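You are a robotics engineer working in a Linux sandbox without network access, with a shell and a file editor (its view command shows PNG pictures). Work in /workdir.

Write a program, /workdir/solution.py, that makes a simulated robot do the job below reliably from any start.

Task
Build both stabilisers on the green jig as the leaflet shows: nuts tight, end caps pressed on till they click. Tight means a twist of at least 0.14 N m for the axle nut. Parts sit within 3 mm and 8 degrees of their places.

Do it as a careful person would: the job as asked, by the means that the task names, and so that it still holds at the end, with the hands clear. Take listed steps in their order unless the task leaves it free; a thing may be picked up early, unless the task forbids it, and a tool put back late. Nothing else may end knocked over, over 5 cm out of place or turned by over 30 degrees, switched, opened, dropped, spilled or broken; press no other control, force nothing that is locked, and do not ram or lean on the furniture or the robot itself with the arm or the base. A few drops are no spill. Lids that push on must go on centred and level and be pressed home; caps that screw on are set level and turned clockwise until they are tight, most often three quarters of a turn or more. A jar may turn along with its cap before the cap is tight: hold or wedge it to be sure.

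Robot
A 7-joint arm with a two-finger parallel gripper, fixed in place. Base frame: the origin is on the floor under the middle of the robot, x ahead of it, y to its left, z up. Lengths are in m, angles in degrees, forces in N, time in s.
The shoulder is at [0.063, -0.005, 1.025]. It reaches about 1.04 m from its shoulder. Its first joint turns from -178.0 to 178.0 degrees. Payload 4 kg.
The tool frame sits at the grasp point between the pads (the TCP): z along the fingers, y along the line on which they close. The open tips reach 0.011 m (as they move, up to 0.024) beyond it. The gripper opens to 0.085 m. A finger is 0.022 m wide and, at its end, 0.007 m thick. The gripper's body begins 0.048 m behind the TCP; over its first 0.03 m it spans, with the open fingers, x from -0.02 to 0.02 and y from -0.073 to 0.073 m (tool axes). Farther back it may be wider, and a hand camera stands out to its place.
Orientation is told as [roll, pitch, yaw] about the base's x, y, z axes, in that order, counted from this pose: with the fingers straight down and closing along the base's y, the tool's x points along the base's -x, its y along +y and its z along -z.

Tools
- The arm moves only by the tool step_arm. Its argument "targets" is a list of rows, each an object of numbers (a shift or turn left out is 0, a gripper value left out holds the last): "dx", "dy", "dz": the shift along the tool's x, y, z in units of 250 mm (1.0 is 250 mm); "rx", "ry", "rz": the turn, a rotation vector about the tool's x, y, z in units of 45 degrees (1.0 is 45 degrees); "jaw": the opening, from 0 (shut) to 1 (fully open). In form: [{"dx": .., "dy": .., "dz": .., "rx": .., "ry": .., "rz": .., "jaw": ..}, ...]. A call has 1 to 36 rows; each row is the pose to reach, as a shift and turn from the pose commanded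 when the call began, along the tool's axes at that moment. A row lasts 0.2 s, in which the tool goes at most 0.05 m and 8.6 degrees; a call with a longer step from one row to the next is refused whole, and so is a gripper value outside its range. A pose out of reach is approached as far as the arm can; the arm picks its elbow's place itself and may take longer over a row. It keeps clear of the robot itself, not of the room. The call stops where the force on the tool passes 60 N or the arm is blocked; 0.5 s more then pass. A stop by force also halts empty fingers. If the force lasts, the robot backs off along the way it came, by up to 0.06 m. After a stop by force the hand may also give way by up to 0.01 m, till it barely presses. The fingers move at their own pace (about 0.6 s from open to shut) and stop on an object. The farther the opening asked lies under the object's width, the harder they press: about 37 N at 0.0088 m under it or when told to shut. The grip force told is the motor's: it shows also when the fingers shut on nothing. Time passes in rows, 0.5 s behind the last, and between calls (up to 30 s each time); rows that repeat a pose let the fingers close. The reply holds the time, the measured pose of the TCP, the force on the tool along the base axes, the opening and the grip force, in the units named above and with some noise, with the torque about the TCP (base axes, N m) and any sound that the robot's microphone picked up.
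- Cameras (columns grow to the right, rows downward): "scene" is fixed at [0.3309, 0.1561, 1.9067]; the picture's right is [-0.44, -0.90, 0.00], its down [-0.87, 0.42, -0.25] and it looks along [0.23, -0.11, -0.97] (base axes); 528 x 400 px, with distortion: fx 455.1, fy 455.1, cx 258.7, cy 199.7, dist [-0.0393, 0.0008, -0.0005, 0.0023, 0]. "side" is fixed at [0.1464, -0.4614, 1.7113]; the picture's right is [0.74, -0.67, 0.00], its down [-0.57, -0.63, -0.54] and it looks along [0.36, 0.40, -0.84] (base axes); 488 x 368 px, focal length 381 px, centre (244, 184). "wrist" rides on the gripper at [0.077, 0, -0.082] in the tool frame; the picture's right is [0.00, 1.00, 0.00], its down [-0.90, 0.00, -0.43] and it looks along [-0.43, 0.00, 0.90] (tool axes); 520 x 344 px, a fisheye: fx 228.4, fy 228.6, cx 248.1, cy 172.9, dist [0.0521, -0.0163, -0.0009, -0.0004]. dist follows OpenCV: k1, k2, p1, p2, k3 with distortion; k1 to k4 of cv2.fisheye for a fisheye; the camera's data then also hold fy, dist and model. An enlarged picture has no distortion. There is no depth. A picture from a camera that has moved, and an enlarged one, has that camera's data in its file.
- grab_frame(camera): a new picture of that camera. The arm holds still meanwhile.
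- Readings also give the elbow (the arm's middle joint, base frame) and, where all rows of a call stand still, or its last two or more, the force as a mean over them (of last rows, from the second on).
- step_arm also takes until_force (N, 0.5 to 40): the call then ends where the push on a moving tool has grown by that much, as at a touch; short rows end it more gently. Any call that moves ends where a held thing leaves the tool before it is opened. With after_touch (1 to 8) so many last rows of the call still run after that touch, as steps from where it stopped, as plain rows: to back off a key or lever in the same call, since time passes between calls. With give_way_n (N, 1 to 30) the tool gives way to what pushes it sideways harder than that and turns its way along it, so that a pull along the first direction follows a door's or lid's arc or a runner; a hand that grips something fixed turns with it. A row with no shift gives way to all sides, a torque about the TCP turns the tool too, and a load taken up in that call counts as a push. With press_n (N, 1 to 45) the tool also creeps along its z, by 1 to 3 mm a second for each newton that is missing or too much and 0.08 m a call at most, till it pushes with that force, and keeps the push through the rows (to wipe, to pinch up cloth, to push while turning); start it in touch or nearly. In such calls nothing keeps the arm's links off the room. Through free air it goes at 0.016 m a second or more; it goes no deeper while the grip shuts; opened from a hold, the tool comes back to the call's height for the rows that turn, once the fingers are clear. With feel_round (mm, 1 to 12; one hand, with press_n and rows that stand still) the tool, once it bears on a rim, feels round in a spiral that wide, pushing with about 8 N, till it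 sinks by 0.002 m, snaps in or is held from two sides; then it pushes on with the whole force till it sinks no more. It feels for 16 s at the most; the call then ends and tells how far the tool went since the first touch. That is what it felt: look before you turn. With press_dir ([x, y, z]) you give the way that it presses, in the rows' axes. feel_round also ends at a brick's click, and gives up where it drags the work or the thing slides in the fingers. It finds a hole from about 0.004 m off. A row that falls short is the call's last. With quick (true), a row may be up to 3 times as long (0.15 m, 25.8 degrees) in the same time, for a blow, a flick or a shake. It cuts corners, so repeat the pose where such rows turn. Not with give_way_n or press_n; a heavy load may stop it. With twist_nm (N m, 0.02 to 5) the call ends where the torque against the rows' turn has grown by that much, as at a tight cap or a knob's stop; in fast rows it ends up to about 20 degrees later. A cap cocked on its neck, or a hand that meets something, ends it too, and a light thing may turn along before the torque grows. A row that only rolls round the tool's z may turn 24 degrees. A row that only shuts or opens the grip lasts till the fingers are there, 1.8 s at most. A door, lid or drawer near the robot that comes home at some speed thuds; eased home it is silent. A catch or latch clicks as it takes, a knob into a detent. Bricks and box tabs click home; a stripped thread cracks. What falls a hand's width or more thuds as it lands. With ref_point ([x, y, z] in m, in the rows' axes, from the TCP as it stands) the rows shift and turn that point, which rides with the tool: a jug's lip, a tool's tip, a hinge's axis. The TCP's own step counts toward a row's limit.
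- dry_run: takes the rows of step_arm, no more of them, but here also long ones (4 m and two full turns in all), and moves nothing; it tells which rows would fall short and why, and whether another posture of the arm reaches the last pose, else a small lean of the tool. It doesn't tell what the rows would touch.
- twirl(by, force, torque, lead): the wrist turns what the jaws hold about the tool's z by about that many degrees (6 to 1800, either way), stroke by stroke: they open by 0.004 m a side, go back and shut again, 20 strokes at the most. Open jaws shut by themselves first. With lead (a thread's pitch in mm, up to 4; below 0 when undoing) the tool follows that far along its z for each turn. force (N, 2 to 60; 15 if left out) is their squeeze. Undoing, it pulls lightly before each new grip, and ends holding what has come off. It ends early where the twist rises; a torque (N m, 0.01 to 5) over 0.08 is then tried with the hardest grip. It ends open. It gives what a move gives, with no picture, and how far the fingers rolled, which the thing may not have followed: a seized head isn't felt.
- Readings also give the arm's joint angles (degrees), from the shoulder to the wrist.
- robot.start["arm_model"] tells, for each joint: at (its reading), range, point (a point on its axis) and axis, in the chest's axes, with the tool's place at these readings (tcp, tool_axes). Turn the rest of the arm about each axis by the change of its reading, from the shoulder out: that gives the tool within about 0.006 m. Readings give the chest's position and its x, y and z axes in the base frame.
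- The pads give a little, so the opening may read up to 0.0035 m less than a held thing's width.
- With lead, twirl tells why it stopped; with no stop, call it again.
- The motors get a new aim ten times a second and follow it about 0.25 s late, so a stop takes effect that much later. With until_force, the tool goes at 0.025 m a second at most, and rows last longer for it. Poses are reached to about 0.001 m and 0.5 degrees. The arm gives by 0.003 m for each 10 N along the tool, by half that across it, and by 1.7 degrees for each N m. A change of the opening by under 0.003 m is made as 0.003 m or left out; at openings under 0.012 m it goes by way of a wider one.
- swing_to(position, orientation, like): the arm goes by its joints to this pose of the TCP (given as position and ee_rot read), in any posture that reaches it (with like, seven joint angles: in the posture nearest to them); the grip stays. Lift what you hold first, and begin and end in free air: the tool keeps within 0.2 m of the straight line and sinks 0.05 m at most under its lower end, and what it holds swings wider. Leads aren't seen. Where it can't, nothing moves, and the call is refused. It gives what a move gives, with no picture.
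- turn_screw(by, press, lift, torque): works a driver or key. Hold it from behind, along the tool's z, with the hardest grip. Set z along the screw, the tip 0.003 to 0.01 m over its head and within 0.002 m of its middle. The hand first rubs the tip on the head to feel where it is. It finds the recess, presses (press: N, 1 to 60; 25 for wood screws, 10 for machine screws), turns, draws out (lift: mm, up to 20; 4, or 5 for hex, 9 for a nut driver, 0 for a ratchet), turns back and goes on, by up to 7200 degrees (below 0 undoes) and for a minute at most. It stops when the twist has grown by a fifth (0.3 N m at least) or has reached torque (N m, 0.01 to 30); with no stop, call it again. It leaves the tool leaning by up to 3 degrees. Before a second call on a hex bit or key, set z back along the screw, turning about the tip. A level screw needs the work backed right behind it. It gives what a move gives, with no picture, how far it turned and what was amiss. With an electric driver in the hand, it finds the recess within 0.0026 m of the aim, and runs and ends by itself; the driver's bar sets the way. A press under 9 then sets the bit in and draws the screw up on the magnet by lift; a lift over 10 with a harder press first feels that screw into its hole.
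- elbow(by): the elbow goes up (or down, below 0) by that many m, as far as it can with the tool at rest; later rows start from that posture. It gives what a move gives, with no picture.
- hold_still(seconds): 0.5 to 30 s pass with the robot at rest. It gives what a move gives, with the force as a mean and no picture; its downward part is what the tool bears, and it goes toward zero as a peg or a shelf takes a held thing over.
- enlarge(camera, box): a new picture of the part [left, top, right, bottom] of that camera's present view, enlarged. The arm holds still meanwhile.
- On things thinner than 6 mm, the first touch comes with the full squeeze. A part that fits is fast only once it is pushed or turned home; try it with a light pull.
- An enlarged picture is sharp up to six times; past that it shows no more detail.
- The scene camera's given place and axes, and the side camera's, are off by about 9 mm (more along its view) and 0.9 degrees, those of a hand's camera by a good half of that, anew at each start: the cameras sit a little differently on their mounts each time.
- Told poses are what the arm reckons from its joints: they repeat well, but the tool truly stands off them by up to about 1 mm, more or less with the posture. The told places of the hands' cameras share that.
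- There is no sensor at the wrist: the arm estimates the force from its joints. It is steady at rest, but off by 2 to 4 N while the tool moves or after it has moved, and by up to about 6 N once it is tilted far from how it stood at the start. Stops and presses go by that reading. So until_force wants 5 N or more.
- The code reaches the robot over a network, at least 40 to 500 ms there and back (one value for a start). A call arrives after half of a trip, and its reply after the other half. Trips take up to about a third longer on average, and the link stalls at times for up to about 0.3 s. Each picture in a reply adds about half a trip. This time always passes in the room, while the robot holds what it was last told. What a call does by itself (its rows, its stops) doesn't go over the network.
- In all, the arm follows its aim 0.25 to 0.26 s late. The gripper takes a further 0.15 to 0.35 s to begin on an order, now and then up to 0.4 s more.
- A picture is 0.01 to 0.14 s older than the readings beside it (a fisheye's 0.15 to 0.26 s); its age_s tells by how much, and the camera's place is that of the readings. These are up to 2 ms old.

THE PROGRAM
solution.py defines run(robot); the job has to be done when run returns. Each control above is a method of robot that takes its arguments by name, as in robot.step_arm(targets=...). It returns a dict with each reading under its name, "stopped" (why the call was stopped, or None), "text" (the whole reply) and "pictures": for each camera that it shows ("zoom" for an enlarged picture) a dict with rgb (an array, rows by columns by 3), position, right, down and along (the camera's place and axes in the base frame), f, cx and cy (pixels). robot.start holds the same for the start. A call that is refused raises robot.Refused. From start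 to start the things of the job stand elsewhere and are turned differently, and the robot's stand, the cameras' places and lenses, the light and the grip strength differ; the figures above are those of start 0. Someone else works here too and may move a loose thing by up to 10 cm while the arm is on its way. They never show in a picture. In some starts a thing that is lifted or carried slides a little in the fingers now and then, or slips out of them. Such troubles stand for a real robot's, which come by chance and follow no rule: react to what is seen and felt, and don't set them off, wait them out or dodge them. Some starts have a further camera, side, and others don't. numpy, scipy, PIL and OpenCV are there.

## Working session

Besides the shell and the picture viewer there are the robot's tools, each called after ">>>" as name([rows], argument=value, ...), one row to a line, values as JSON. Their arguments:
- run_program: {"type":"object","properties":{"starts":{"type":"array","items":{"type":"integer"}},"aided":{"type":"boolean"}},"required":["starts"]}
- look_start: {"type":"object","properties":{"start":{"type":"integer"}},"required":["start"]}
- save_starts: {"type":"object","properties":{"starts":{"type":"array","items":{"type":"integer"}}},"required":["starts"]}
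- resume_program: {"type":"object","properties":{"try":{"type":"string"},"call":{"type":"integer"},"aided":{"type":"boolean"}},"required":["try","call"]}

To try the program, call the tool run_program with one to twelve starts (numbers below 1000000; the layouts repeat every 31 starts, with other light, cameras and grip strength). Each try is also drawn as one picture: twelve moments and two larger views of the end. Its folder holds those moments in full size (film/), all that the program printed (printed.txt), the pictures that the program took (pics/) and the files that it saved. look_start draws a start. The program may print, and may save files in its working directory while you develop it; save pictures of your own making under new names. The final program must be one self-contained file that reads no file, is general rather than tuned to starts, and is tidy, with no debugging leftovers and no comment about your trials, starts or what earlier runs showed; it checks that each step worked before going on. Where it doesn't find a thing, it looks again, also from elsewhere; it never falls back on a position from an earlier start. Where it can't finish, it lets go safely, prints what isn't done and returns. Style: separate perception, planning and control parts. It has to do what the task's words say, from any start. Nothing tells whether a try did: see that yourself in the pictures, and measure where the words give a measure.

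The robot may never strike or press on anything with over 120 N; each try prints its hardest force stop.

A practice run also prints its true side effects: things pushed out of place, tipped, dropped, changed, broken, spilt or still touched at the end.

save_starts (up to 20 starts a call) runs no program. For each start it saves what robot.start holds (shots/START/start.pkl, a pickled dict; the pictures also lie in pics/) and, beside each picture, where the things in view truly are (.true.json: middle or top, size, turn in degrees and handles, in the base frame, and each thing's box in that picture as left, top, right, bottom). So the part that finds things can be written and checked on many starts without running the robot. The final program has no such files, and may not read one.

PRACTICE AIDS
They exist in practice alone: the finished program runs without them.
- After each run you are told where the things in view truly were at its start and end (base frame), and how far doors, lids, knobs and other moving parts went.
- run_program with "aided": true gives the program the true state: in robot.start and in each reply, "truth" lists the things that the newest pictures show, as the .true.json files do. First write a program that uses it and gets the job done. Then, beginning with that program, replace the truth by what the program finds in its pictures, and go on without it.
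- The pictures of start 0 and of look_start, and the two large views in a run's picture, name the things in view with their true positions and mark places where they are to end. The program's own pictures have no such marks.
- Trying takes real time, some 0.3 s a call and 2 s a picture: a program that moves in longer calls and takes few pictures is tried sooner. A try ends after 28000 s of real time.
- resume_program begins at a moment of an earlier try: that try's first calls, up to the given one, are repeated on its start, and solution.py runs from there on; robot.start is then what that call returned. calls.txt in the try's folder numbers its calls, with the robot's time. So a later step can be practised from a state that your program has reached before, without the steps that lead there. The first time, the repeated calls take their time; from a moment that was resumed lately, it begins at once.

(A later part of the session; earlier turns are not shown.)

View /workdir/tmp/a.png

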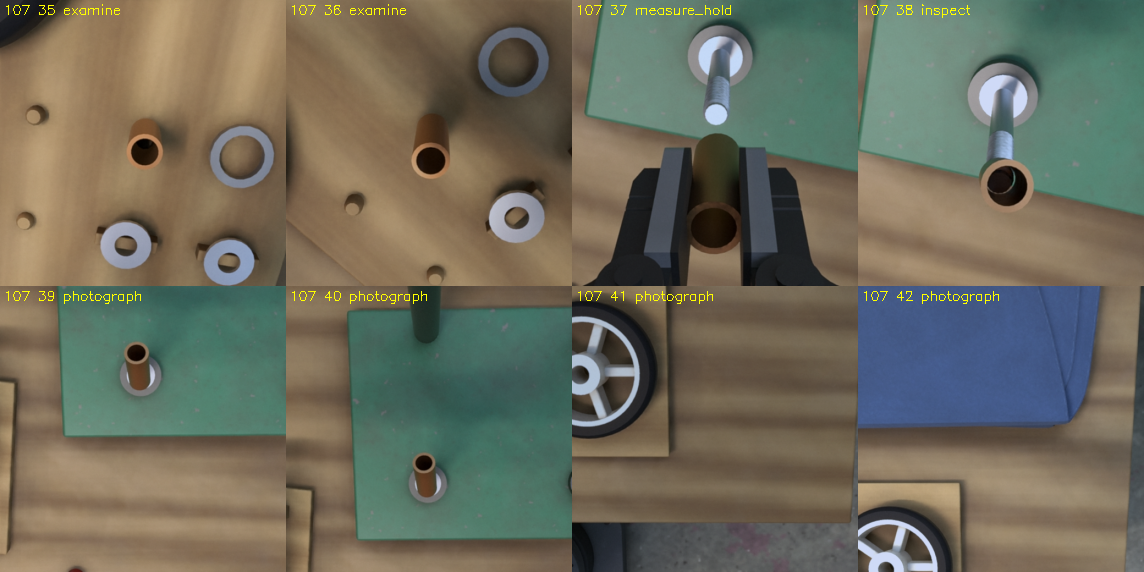

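```bash
cd /workdir && wc -l src/* && cat src/60_arm.py
```

```text
    23 src/00_head.py
   224 src/10_geometry.py
   137 src/20_models.py
   225 src/30_fit.py
    64 src/40_scene.py
    33 src/42_calibrate.py
   289 src/44_find.py
   388 src/50_plan.py
   155 src/60_arm.py
   152 src/65_cell.py
   350 src/70_job.py
  2040 total

# ======================================================================================
# Control: the arm and its camera
# ======================================================================================

class Arm:
    """Moves the tool and keeps its latest readings."""

    def __init__(self, robot):
        self.robot = robot
        self.clicks = 0
        self._read(robot.start)
        self.aim = self.pose

    def _read(self, reply):
        self.pose = frame(Rotation.from_euler("xyz", reply["ee_rot"], degrees=True).as_matrix(),
                          1000 * np.array(reply["position"])) @ POINTING_DOWN
        self.opening = 1000 * reply["grip_width"]
        self.squeeze = reply["finger_force"]
        self.force = np.array(reply["wrist_force"])
        self.joints = np.array(reply["joint angles"])
        self.stopped = reply["stopped"] or ""
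        self.clicks += any(line.startswith("heard") and "snap" in line for line in reply["text"].splitlines())
        self.settled = False

    def _send(self, poses, opening=None, touching=False, **options):
        """One row for each pose. Tells whether the arm went all the way. Rows count from the pose
        last commanded, which is not told: the aim stands for it and is corrected in free air."""
        for start in range(0, len(poses), 36):
            rows = []
            for pose in poses[start:start + 36]:
                values = motion_values(inverse(self.aim) @ pose) / [250, 250, 250, 45, 45, 45]
                rows.append(dict(zip(("dx", "dy", "dz", "rx", "ry", "rz"), values.tolist())))
                if opening is not None:
                    rows[-1]["jaw"] = float(np.clip(opening / FULL_OPENING, 0, 1))
            self._read(self.robot.step_arm(targets=rows, **options))
            error = motion_values(inverse(pose) @ self.pose)
            trust = 1 if self.stopped else 0 if touching else 1 if norm(error) > 1.3 else 0.5
            self.aim = pose @ small_motion(trust * error)
            if self.stopped or norm(error) > 8:
                return False
        return True

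    def _call(self, control, **arguments):
        """Use one of the robot's controls that chooses by itself where the tool ends."""
        self._read(control(**arguments))
        self.aim = self.pose

    def follow(self, path, step=40.0, turn_step=8.0, rest=0, **options):
        """Go through the poses of the path in rows no longer than step and turn_step."""
        path = [self.aim, *path]
        legs = [motion_values(inverse(a) @ b) for a, b in zip(path, path[1:])]
        marks = np.cumsum([0] + [max(norm(leg[:3]) / step, norm(leg[3:]) / turn_step, 1e-6) for leg in legs])
        poses = []
        for mark in np.linspace(0, marks[-1], int(np.ceil(marks[-1])) + 1)[1:]:
            leg = min(np.searchsorted(marks, mark), len(legs)) - 1
            poses.append(path[leg] @ small_motion(legs[leg] * (mark - marks[leg]) / (marks[leg + 1] - marks[leg])))
        return self._send(poses + poses[-1:] * rest, **options)

    def move(self, goal, **options):
        return self.follow([goal], **options)

    def rise(self, height, **options):
        return self.move(raised(self.aim, height), **options)

    def ease(self, goal, **options):
        """Go to the goal slowly, and stop at a touch. The joints' friction can pass for one, so a
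        stop well short of the goal counts only if it comes again."""
        for _ in range(2):
            if self.move(goal, until_force=8, **options):
                return True
            if not self.stopped or norm((goal - self.pose)[:3, 3]) < 4 or norm(self.force) > 7:
                break
        return False

    def set_jaws(self, opening):
        self._send([self.aim], opening, touching=True)

    def wiggle(self, pivot, radii, twist):
        """Go twice round, spiralling from one radius to the other and twisting to and fro about the pivot."""
        start = self.aim
        self._send([shift(*pivot) @ shift(radius * np.cos(phase), radius * np.sin(phase))
                    @ turn("z", twist * np.sin(1.5 * phase)) @ shift(*-pivot) @ start
                    for phase, radius in np.linspace((0, radii[0]), (4 * np.pi, radii[1]), 24)] + [start] * 2,
                   touching=True)

    def dab(self, goal, lift):
        """Lift off, go over the goal and lower the tool onto it."""
        self.follow([raised(self.aim, lift), raised(goal, lift)], step=3)
        self.move(goal, step=1.1, rest=1, touching=True)

    def press(self, force):
        self._call(self.robot.step_arm, targets=[{"dz": 0.0}] * 12, press_n=force)

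    def twirl(self, angle, torque):
        """Screw on what is between the jaws. Tells whether the twist rose to this torque."""
        self._call(self.robot.twirl, by=angle, lead=THREAD_LEAD, torque=torque)
        return "torque asked for" in self.stopped

    def raise_elbow(self):
        self._call(self.robot.elbow, by=0.3)

    def swing_to(self, pose, like):
        angles = Rotation.from_matrix((pose @ inverse(POINTING_DOWN))[:3, :3]).as_euler("xyz", degrees=True)
        self._call(self.robot.swing_to, position=(pose[:3, 3] / 1000).tolist(), orientation=angles.tolist(),
                   like=[float(angle) for angle in like])

    def settle(self):
        if not self.settled:
            self._read(self.robot.hold_still(seconds=0.5))
            self.settled = True


class Camera:
    """The hand camera. Its given place is off by a correction that has to be measured."""

    def __init__(self, robot, arm):
        self.robot, self.arm = robot, arm
        self.lens = robot.start["pictures"]["wrist"]
        self.given_mount = inverse(arm.pose) @ self._given_pose(self.lens)
        self.correction = np.eye(4)
        self.gains = np.ones(3, np.float32)
        self.pictures = 0

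    @staticmethod
    def _given_pose(picture):
        axes = np.array([picture["right"], picture["down"], picture["along"]]).T
        return frame(Rotation.from_matrix(axes).as_matrix(), 1000 * np.array(picture["position"]))

    @property
    def mount(self):
        return self.given_mount @ self.correction

    def _box(self, point, radius):
        """The part of the fisheye picture that holds a ball of this radius round the point."""
        local = placed(inverse(self.arm.pose @ self.mount), point)
        half = max(radius * norm(local) / local[2] ** 2, 0.29)
        corners = local[:2] / local[2] + half * np.array([(-1, -1), (1, -1), (1, 1), (-1, 1)])
        angle = np.arctan(norm(corners, axis=1, keepdims=True))
        bent = angle * np.polyval([*self.lens["dist"][::-1], 1], angle ** 2)
        pixels = (self.lens["cx"], self.lens["cy"]) + self.lens["f"] * bent * unit(corners)
        pixels = np.sort(np.clip(pixels, 0, self.lens["rgb"].shape[1::-1]), axis=0)
        return [int(round(value)) for value in (*pixels[1], *pixels[2])]

    def look(self, point, radius):
        self.arm.settle()
        picture = self.robot.enlarge(camera="wrist", box=self._box(point, radius))["pictures"]["zoom"]
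        given = self._given_pose(picture)
        self.pictures += 1
        if self.pictures <= 10:
            change = motion_values(inverse(self.arm.pose @ self.given_mount) @ given)
            self.given_mount = self.given_mount @ small_motion(change / self.pictures)
        tool, opening = given @ inverse(self.given_mount), int(round(self.arm.opening))
        return View(np.asarray(picture["rgb"]) * self.gains, given @ self.correction, picture["f"],
                    (picture["cx"] - 0.5, picture["cy"] - 0.5), tool, [(finger_shape(opening, opening), tool)])
```

```bash
cd /workdir && cat src/70_job.py
```

```text
# ======================================================================================
# Control: handling the parts
# ======================================================================================

class Handler(Cell):
    """Picks parts up and sets them down."""

    def look_at(self, part):
        return self.camera.look(part.middle, part.kind.shape.radius + 15)

    def examine(self, part):
        """Measure the part from the side and then from above its grasp, where the hand stays.
        Tells whether it lies about as was thought."""
        scene, planner, shape = self.scene, self.planner, part.kind.shape
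        grasp = planner.grasp(part)
        roll = self.reach.coordinates(grasp.tool)[5] if grasp else 0
        self.view_from(part.middle, 190 + shape.radius, roll - np.copysign(70, roll), 0)
        views = [self.look_at(part)]
        if grasp:
            gap = planner.hand_gap(scene.terrain(), grasp.tool, FULL_OPENING, FULL_OPENING, margin=18)
            self.travel(raised(grasp.tool, max(55 + 0.6 * shape.radius, 26 - gap)))
        else:
            self.view_from(part.middle, 190 + shape.radius)
        views.append(self.look_at(part))
        scene.loose.remove(part)
        for view in views:
            view.screens += [(other.kind.shape, other.pose) for other in scene.parts
                             if norm(other.middle - part.middle) < 2 * other.kind.shape.radius]
        fit = pinpoint(views, part)
        if fit.score < SURE:
            others = find_parts(views, scene, {part.kind: 1})
            fit = max([fit] + [pinpoint(views, other) for other in others], key=score_of)
        if fit.score < DOUBTFUL:
            scene.phantoms.append(part)
            self.lost_at = part.middle
            raise Mishap(f"the {part.kind.name} is no longer where it was seen")
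        alike = norm(fit.middle - part.middle) < 15 and angle_between(fit.pose[:3, 2], part.pose[:3, 2]) < 25
        part.pose = fit.pose
        scene.loose = [other for other in scene.loose if not part.coincides_with(other)] + [part]
        return alike

    def make_room(self, part):
        """Move the part's nearest loose neighbour out of the way, or else push the part into the open."""
        arm, planner = self.arm, self.planner
        neighbours = [other for other in self.scene.loose if other is not part
                      and norm(other.middle - part.middle) < other.kind.shape.radius + 45 and planner.grasp(other)]
        if neighbours:
            self.pick(min(neighbours, key=lambda other: norm(other.middle - part.middle)))
            self.set_down()
        elif push := planner.push(part):
            start, end, opening = push
            self.travel(raised(start, 55))
            arm.move(raised(start, 55), opening=opening, rest=3)
            if arm.ease(start):
                arm.ease(end)
            arm.rise(55, step=15)

    def pick(self, part):
        arm, name = self.arm, part.kind.name
        for _ in range(3):
            if self.examine(part):
                break
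        grasp = self.planner.grasp(part)
        if grasp is None:
            self.make_room(part)
            self.lost_at = part.middle
            raise Mishap(f"the fingers have no room round the {name}")
        above = raised(grasp.tool, max(arm.aim[2, 3] - grasp.tool[2, 3], 55))
        if norm(motion_values(inverse(arm.aim) @ above)) > 8:
            self.travel(above)
        arm.move(above, opening=grasp.opening, rest=3)
        if arm.ease(raised(grasp.tool, 12)):
            arm.ease(grasp.tool)
        if arm.stopped:
            self.planner.bumps.append(grasp.tool)
            arm.rise(1)
        if arm.pose[2, 3] < grasp.tool[2, 3] + 3.5:
            arm.set_jaws(grasp.closing)
        if not grasp.least < arm.opening < grasp.width + 3:
            self.lost_at = part.middle
            self.let_go(grasp.opening)
            raise Mishap(f"the fingers missed the {name}")
        # The pads centre the part between them, but it keeps its place along them.
        grasp.part = small_motion(motion_values(inverse(arm.pose) @ grasp.tool) * (1, 0, 1, 0, 1, 0)) @ grasp.part
        self.held = grasp
        self.scene.loose.remove(part)
        arm.rise(30, step=10)
        self.check_hold()

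    def measure_hold(self, also=()):
        """See how the held part sits in the fingers. Gives the view, which takes in these points too."""
        held, shape = self.held, self.held.kind.shape
        points = np.array([placed(self.arm.pose @ held.part, shape.middle), *also])
        views = [self.camera.look(points.mean(0), shape.radius + 16)]
        self.check_hold()
        fit = find_held(views[0], held.kind, views[0].tool @ held.part)
        if held.kind is BOLT:
            views.append(self.camera.look(fit.pose[:3, 3], 15))
            fit.pose = turned_to_head(views[1:], fit.pose)
        if fit.score > DOUBTFUL:
            held.part = inverse(views[0].tool) @ fit.pose
        views[-1].screens.append((shape, fit.pose))
        return views[-1]

    def let_go(self, opening):
        self.arm.set_jaws(opening)
        self.held = None
        self.arm.rise(60, step=15)

    def set_down(self):
        """Leave the held part on a free spot, from where it can be taken with a better grasp."""
        for last in (False, True):
            tool, part = self.planner.set_down(self.held) or (None, None)
            if tool is None:
                raise GiveUp(f"there is no place to set the {self.held.kind.name} down")
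            self.travel(raised(tool, 35))
            if not last:
                self.measure_hold()
        if not self.arm.ease(raised(tool, -0.5), touching=True):
            self.check_hold()
            self.arm.rise(1)
        self.let_go(self.held.width + 14)
        self.scene.loose.append(part)

    def stand_down(self):
        """Empty the hand, as gently as can still be done, and lift it clear."""
        with contextlib.suppress(GiveUp, *self.setbacks):
            if self.held:
                self.set_down()
        if self.held:
            self.arm.ease(raised(self.arm.aim, self.scene.bench - self.arm.aim[2, 3]))
            self.let_go(self.held.opening)
        self.arm.rise(80)


class Builder(Handler):
    """Fits parts on the jig."""

    def fetch(self, kind, station):
        """Get a part of this kind into the fingers in such a way that it can be fitted."""
        part = self.choose(kind, station)
        for _ in range(4):
            self.pick(part)
            if self.held.allows_fitting():
                return
            self.set_down()
            part = self.scene.loose[-1]
        raise Mishap(f"the {kind.name} could not be stood upright")

    def track_tip(self, station, view, reach):
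        """Measure the top of the station's bolt, which has some play."""
        pose = slide([view], BOLT_TIP, station.tip, reach, 0.4)[1]
        share, pose = refine([view], BOLT_TIP, pose, (2, 2, 0, 0, 0, 0))
        if share > 0.3 and norm((pose - station.socket)[:2, 3]) < 3:
            station.tip = pose

    def hover(self, station, height, rim):
        """Hold the part above the station and measure both. Gives the tool's pose for the seated part."""
        kind = self.held.kind

        def delivery():
            tool = self.planner.delivery(self.held, station.seat(height))
            if tool is None:
                raise Mishap(f"the {kind.name} cannot be fitted as it is held")
            return tool

        tool = delivery()
        seat = tool @ self.held.part
        self.travel(raised(tool, rim - height + 30))
        view = self.measure_hold([station.tip[:3, 3]] if kind.is_small else ())
        if not self.held.allows_fitting(12):
            raise Mishap(f"the {kind.name} has swivelled in the fingers")
        if kind is BOLT:
            share, socket = refine([view], SOCKET, station.socket, (1, 1, 0, 0, 0, 0))
            if share > 0.5:
                station.tip = raised(socket, TIP_HEIGHT)
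        elif kind is not WHEEL:
            self.track_tip(station, view, 0.8)
        if kind in (BOLT, BRACKET):
            axes = seat[:3, :3]
        else:
            axes = levelled(tool @ self.held.part)[:3, :3]
        return frame(axes, station.seat(height)[:3, 3]) @ inverse(self.held.part)

    def searches(self, at_rim, past):
        """Ever wider moves by which the held part may find its way past a rim that it bears on."""
        arm, kind = self.arm, self.held.kind
        if kind is WHEEL:  # wiggles would drag the loose bush along
            offsets = [placed(turn("z", 137.5 * count), (0.4 * np.sqrt(count), 0, 0)) for count in range(2, 16)]
            return [functools.partial(arm.dab, shift(*offset) @ past, 6.5) for offset in offsets]
        radii = (0.5, 0.8, 1.4, 2.0, 0.5) if kind is BOLT else (0.4, 1.1, 1.8, 2.5)
        twists = {BOLT: (3, 6, 6, 8), BRACKET: (0.7, 1.2, 2)}.get(kind, itertools.repeat(0))
        return [functools.partial(arm.wiggle, (at_rim @ self.held.part)[:3, 3], pair, twist)
                for pair, twist in zip(itertools.pairwise(radii), twists)]

    def enter(self, at_rim):
        """Take the part just past a rim. Tells whether it went in."""
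        arm, past = self.arm, raised(at_rim, -4.5)

        def is_in():
            self.check_hold()
            return arm.pose[2, 3] < past[2, 3] + 1.1

        for height in (9, 2):
            if arm.aim[2, 3] > at_rim[2, 3] + height and not arm.ease(raised(at_rim, height)):
                self.check_hold()
                if arm.pose[2, 3] > at_rim[2, 3] + 4:
                    return False
        arm.move(past, step=1.1, rest=1, touching=True)
        for search in self.searches(at_rim, past):
            if not is_in():
                search()
        return is_in()

    def place(self, station, height):
        """Put the held part on the station's bolt, or the bolt into its socket."""
        arm, held = self.arm, self.held
        rims = {BOLT: [SOCKET_HEIGHT], WHEEL: [TIP_HEIGHT, height + BUSH.height],
                BRACKET: [TIP_HEIGHT, PIN_TOP - BRACKET_RISE]}.get(held.kind, [TIP_HEIGHT])
        for _ in range(3):
            tool = self.hover(station, height, rims[0])
            arm.move(raised(tool, max(rims[0] - height + 20, arm.aim[2, 3] - tool[2, 3] - 10)), step=10)
            if all(self.enter(raised(tool, rim - height)) for rim in rims):
                break
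            arm.move(raised(tool, rims[0] - height + 30), step=5)
        else:
            raise Mishap(f"the {held.kind.name} would not go on")
        gap = self.planner.hand_gap(self.scene.terrain(), tool, held.width + 5, held.width + 12)
        if not arm.ease(raised(tool, np.clip(1 - gap, 0, rims[-1] - height - 4.5)), touching=True):
            arm.rise(0.5, touching=True)
        self.let_go(held.width + 12)

    def over_bolt(self, station, height, yaws=range(0, 360, 20)):
        """The easiest pose with the tool pointing down the bolt and its TCP this high above the plate."""
        poses = [shift(*station.seat(height)[:3, 3]) @ leaning(yaw, 0) for yaw in yaws]
        return min(poses, key=self.reach.strain)

    def inspect(self, kind, height, station):
        """Look at the station. Gives the part on it and how far that stands above its seat."""
        seat = station.seat(height)
        self.travel(self.over_bolt(station, TIP_HEIGHT + 50 + 0.5 * kind.shape.radius))
        points = np.array([placed(seat, kind.shape.middle), station.tip[:3, 3]])
        view = self.camera.look(points.mean(0), kind.shape.radius + 0.3 * norm(points[1] - points[0]) + 8)
        if kind is not CAP:
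            self.track_tip(station, view, 3)
        if kind is not BOLT:
            view.screens.append((BOLT.shape, station.seat(TIP_HEIGHT - BOLT.height)))
        part = find_on_bolt(view, kind, seat, (SOCKET_HEIGHT if kind is BOLT else TIP_HEIGHT - height) + 2)
        proud = part.pose[2, 3] - seat[2, 3]
        if part.score < 0.38:
            station.served, self.lost_at = False, seat[:3, 3] if self.lost_at is None else self.lost_at
            raise Mishap(f"the {kind.name} is not on the jig")
        if proud > {BUSH: 9, NUT: 15, CAP: 9}.get(kind, 4.5):
            station.served = False
            self.scene.loose.append(part)
            raise Mishap(f"the {kind.name} is stuck above its seat")
        return part, proud

    def run_down(self, nut, height, station, torque):
        """Screw the nut down and tighten it. Tells whether the twist rose to this torque."""
        arm = self.arm
        flats = heading(nut.pose[:3, 0]) + np.arange(30, 360, 60)
        grip = self.over_bolt(station, height + tip_reach(NUT.width) + 2.5, flats)
        to_go = nut.pose[2, 3] - station.seat(height)[2, 3]

        def twirl(lift, angle, limit):
            arm.ease(frame(swing(arm.aim[:3, 2], -UP) @ arm.aim[:3, :3], grip[:3, 3] + np.clip(lift, 0, 4) * UP))
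            return arm.twirl(angle, limit)

        self.travel(raised(grip, 45))
        arm.set_jaws(NUT.width + 12)
        for count in range(4):
            snug = twirl(to_go - 3.5 * count - 1, 1800, torque)
            if arm.stopped:
                break
        for _ in range(2 * snug):
            twirl(0, 30, FINAL_TORQUE)
        self.let_go(NUT.width + 12)
        return snug

    def tighten(self, nut, height, station):
        for torque in SNUG_TORQUES:
            snug = self.run_down(nut, height, station, torque)
            nut, proud = self.inspect(NUT, height, station)
            if snug and proud < 4:
                return
        raise GiveUp(f"the {station.name} nut could not be tightened")

    def click(self, height, station):
        """Press the cap home with the shut fingers."""
        arm = self.arm
        for force in (28, 36, 44):
            home = self.over_bolt(station, height + CAP.height + tip_reach(0))
            self.travel(raised(home, 35))
            arm.set_jaws(0)
            arm.ease(raised(home, -1))
            arm.press(force)
            arm.rise(35, step=15)
            self.inspect(CAP, height, station)
            if arm.clicks:
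                return
        raise GiveUp(f"the {station.name} cap did not click home")

    def fit(self, kind, height, station):
        if not station.served:
            self.fetch(kind, station)
            station.served, self.arm.clicks = True, 0
            self.place(station, height)
        part, _ = self.inspect(kind, height, station)
        if kind is NUT:
            self.tighten(part, height, station)
        elif kind is CAP:
            self.click(height, station)
        self.scene.fitted.append(Part(kind, station.seat(height)))
        station.served, self.lost_at = False, None


# ======================================================================================
# The job
# ======================================================================================

def persist(builder, action, *arguments, tries=12):
    """Do the action, beginning it again after each setback."""
    for _ in range(tries):
        try:
            if builder.held:
                builder.set_down()
            return action(*arguments)
        except builder.setbacks as setback:
            print(f"Trying again: {setback}.")
    raise GiveUp("too many tries went wrong")


def run(robot):
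    builder = Builder(robot)
    todo = [(kind, height, number) for kind, height in STEPS for number in range(len(SOCKETS))]
    try:
        persist(builder, builder.calibrate)
        persist(builder, builder.survey)
        while todo:
            kind, height, number = todo[0]
            persist(builder, builder.fit, kind, height, builder.scene.stations[number])
            todo.pop(0)
        print("Both stabilisers are built.")
    except GiveUp as reason:
        print(f"Stopped, because {reason}.")
        print("Not done:", ", ".join(f"{STATION_NAMES[number]} {kind.name}" for kind, _, number in todo))
    builder.stand_down()
```

```bash
cd /workdir && cat src/65_cell.py
```

```text
# ======================================================================================
# Control: getting about and looking round
# ======================================================================================

class Mishap(Exception):
    """Something went wrong that another try may mend."""


class GiveUp(Exception):
    """The job cannot be finished."""


class Cell:
    """The arm, its camera and what is known of the scene, with the ways to get about and look round."""
    BEARINGS = (5, 50, -30, 75, 28, -65, -12)  # in which the jig is looked for
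    # For each survey: how far it goes to each side, its rows in the jig's frame, and the hand's lean.
    SURVEYS = [(540, (-180, 10), -15), (450, (-200, -20, 160), -40), (600, (-170, 20), 10)]

    def __init__(self, robot):
        self.arm = Arm(robot)
        self.camera = Camera(robot, self.arm)
        self.scene = Scene()
        self.reach = Reach(robot.start)
        self.planner = Planner(self.reach, self.scene)
        self.bearings = itertools.cycle(self.BEARINGS)
        self.held = None  # the grasp of the part in the fingers
        self.lost_at = None  # where a part was last known to be before it went missing
        self.setbacks = Mishap, robot.Refused, ValueError, cv2.error  # the last two from fits that break down

    def check_hold(self):
        if self.held and self.arm.opening < self.held.least:
            name, self.held, self.lost_at = self.held.kind.name, None, self.arm.pose[:3, 3]
            raise Mishap(f"the {name} slipped out of the fingers")

    def travel(self, goal):
        arm, held = self.arm, self.held
        if goal is None:
            raise Mishap("a pose is out of reach")
        if abs(arm.joints[2]) > 50:
            arm.raise_elbow()
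        load = placed(held.part, held.kind.shape.hull[::10]) if held else np.zeros((0, 3))
        for _ in range(3):
            path = self.planner.route(arm.aim, arm.joints[-1], goal, arm.opening if held else FULL_OPENING, load)
            arrived = arm.follow(path, step=30 if held else 45, opening=None if held else FULL_OPENING)
            self.check_hold()
            if arrived:
                return
            self.unwind()
        raise Mishap("the arm was held up on its way")

    def unwind(self):
        """Go up to a high place in the arm's plainest posture."""
        arm, reach = self.arm, self.reach
        arm.rise(max(reach.shoulder[2] - 30 - arm.aim[2, 3], 1))
        bearing = min(reach.bearing(arm.pose[:3, 3]), *reach.MAST_BEARINGS)
        arm.swing_to(reach.pose_at((bearing, 400, 310, 0, -25, 0)), like=(bearing, 14, 0, 94, 0, 47, 0))
        self.check_hold()

    def view_from(self, point, distance, roll=0.0, lean=-20.0):
        self.travel(self.planner.viewpoint(self.camera.mount, point, distance, roll, lean))

    def find_jig(self):
        """Look round for the jig, then measure it again from right in front of it."""
        scene, camera = self.scene, self.camera
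        self.unwind()
        for bearing in itertools.islice(self.bearings, len(self.BEARINGS)):
            self.travel(self.reach.pose_at((bearing, 400, 330, 0, -32, 0)))
            scene.jig = find_jig(camera.look(placed(self.arm.pose @ camera.mount, (0, -20, 400)), 500))
            if scene.jig is not None:
                self.view_from(scene.jig[:3, 3], 420)
                scene.jig = find_jig(camera.look(scene.jig[:3, 3], 270))
            if scene.jig is not None:
                return
        raise GiveUp("the jig was not found")

    def sight_sockets(self):
        sockets, sightings = [self.scene.jig @ shift(x, y) for x, y in SOCKETS], []
        for number, distance, roll, lean in [(0, 200, 80, 0), (0, 200, 0, -30), (0, 280, -80, -10),
                                             (1, 200, -80, 0), (1, 280, 0, 0), (1, 200, 80, -25)]:
            self.view_from(sockets[number][:3, 3], distance, roll, lean)
            for seen in (number,) if roll else (0, 1):
                view = self.camera.look(sockets[seen][:3, 3], 40)
                pose = slide([view], SOCKET, sockets[seen], 24, 1)[1]
                share, pose = refine([view], SOCKET, pose, (9, 9, 9, 1, 1, 5), reach=2)
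                if share > 0.5:
                    sightings.append((view, seen, pose))
        return sightings

    def calibrate(self):
        """Measure the sockets, the camera's true place and its colour cast."""
        scene, camera = self.scene, self.camera
        for _ in range(3):
            self.find_jig()
            sightings = self.sight_sockets()
            if len(sightings) < 5:
                continue
            correction, sockets, misfit = calibrate(sightings)
            if misfit > 0.5:
                continue
            camera.correction, camera.gains = camera.correction @ correction, camera.gains * white_balance(sightings)
            scene.jig = np.mean(sockets, axis=0) @ shift(y=-SOCKETS[0][1])
            scene.stations = [Station(name, socket, raised(socket, TIP_HEIGHT))
                              for name, socket in zip(STATION_NAMES, sockets)]
            if len(sightings) >= 7:
                return
        raise GiveUp("the jig's sockets could not be measured")

    def photograph(self, x, ys, lean=-15.0):
        """Pictures of the bench at these places in the jig's frame, from one viewpoint."""
        jig = self.scene.jig
        points = placed(jig, [(x, y, -PLATE_HEIGHT) for y in ys])
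        middle = points.mean(0)
        self.view_from(middle, 400, wrapped(heading(jig[:3, 1]) - self.reach.bearing(middle)), lean)
        return [self.camera.look(point, 130) for point in points]

    def take_stock(self, views):
        """Find afresh the loose parts that these views should show."""
        scene = self.scene

        def in_view(part):
            points = placed(part.pose, part.kind.shape.hull[::20])
            return np.any([view.shows(view.project(points)) for view in views], axis=0).mean() > 0.9

        scene.loose = [part for part in scene.loose if not in_view(part)]
        scene.loose += find_parts(views, scene)

    def survey(self, attempt=0):
        """Look over the whole bench; each further attempt does so from other viewpoints."""
        scene = self.scene
        start, ys, lean = self.SURVEYS[attempt]
        views = [view for x in np.linspace(start, -start, 7) for view in self.photograph(x, ys, lean)]
        if len(scene.boards) < 2:
            scene.boards = list(filter(None, (find_board(views, scene.jig, side) for side in (-1, 1))))
            scene.spots, scene.clutter = chart(views, scene.jig)
        self.take_stock(views)

    def choose(self, kind, station):
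        """A loose part of this kind from the station's side of the jig; it is searched for if need be."""
        scene = self.scene
        if self.lost_at is not None:
            (x, y, _), self.lost_at = placed(inverse(scene.jig), self.lost_at), None
            self.take_stock(self.photograph(x, (y - 50, y + 50)))
        for attempt in range(len(self.SURVEYS)):
            if scene.missing()[kind]:
                self.survey(attempt)
        parts = [part for part in scene.loose if part.kind is kind]
        if not parts:
            raise GiveUp(f"no loose {kind.name} was found")
        kit = placed(scene.jig, placed(inverse(scene.jig), station.socket[:3, 3]) * (4, 1, 1))
        return min(parts, key=lambda part: norm(part.middle - kit))
```

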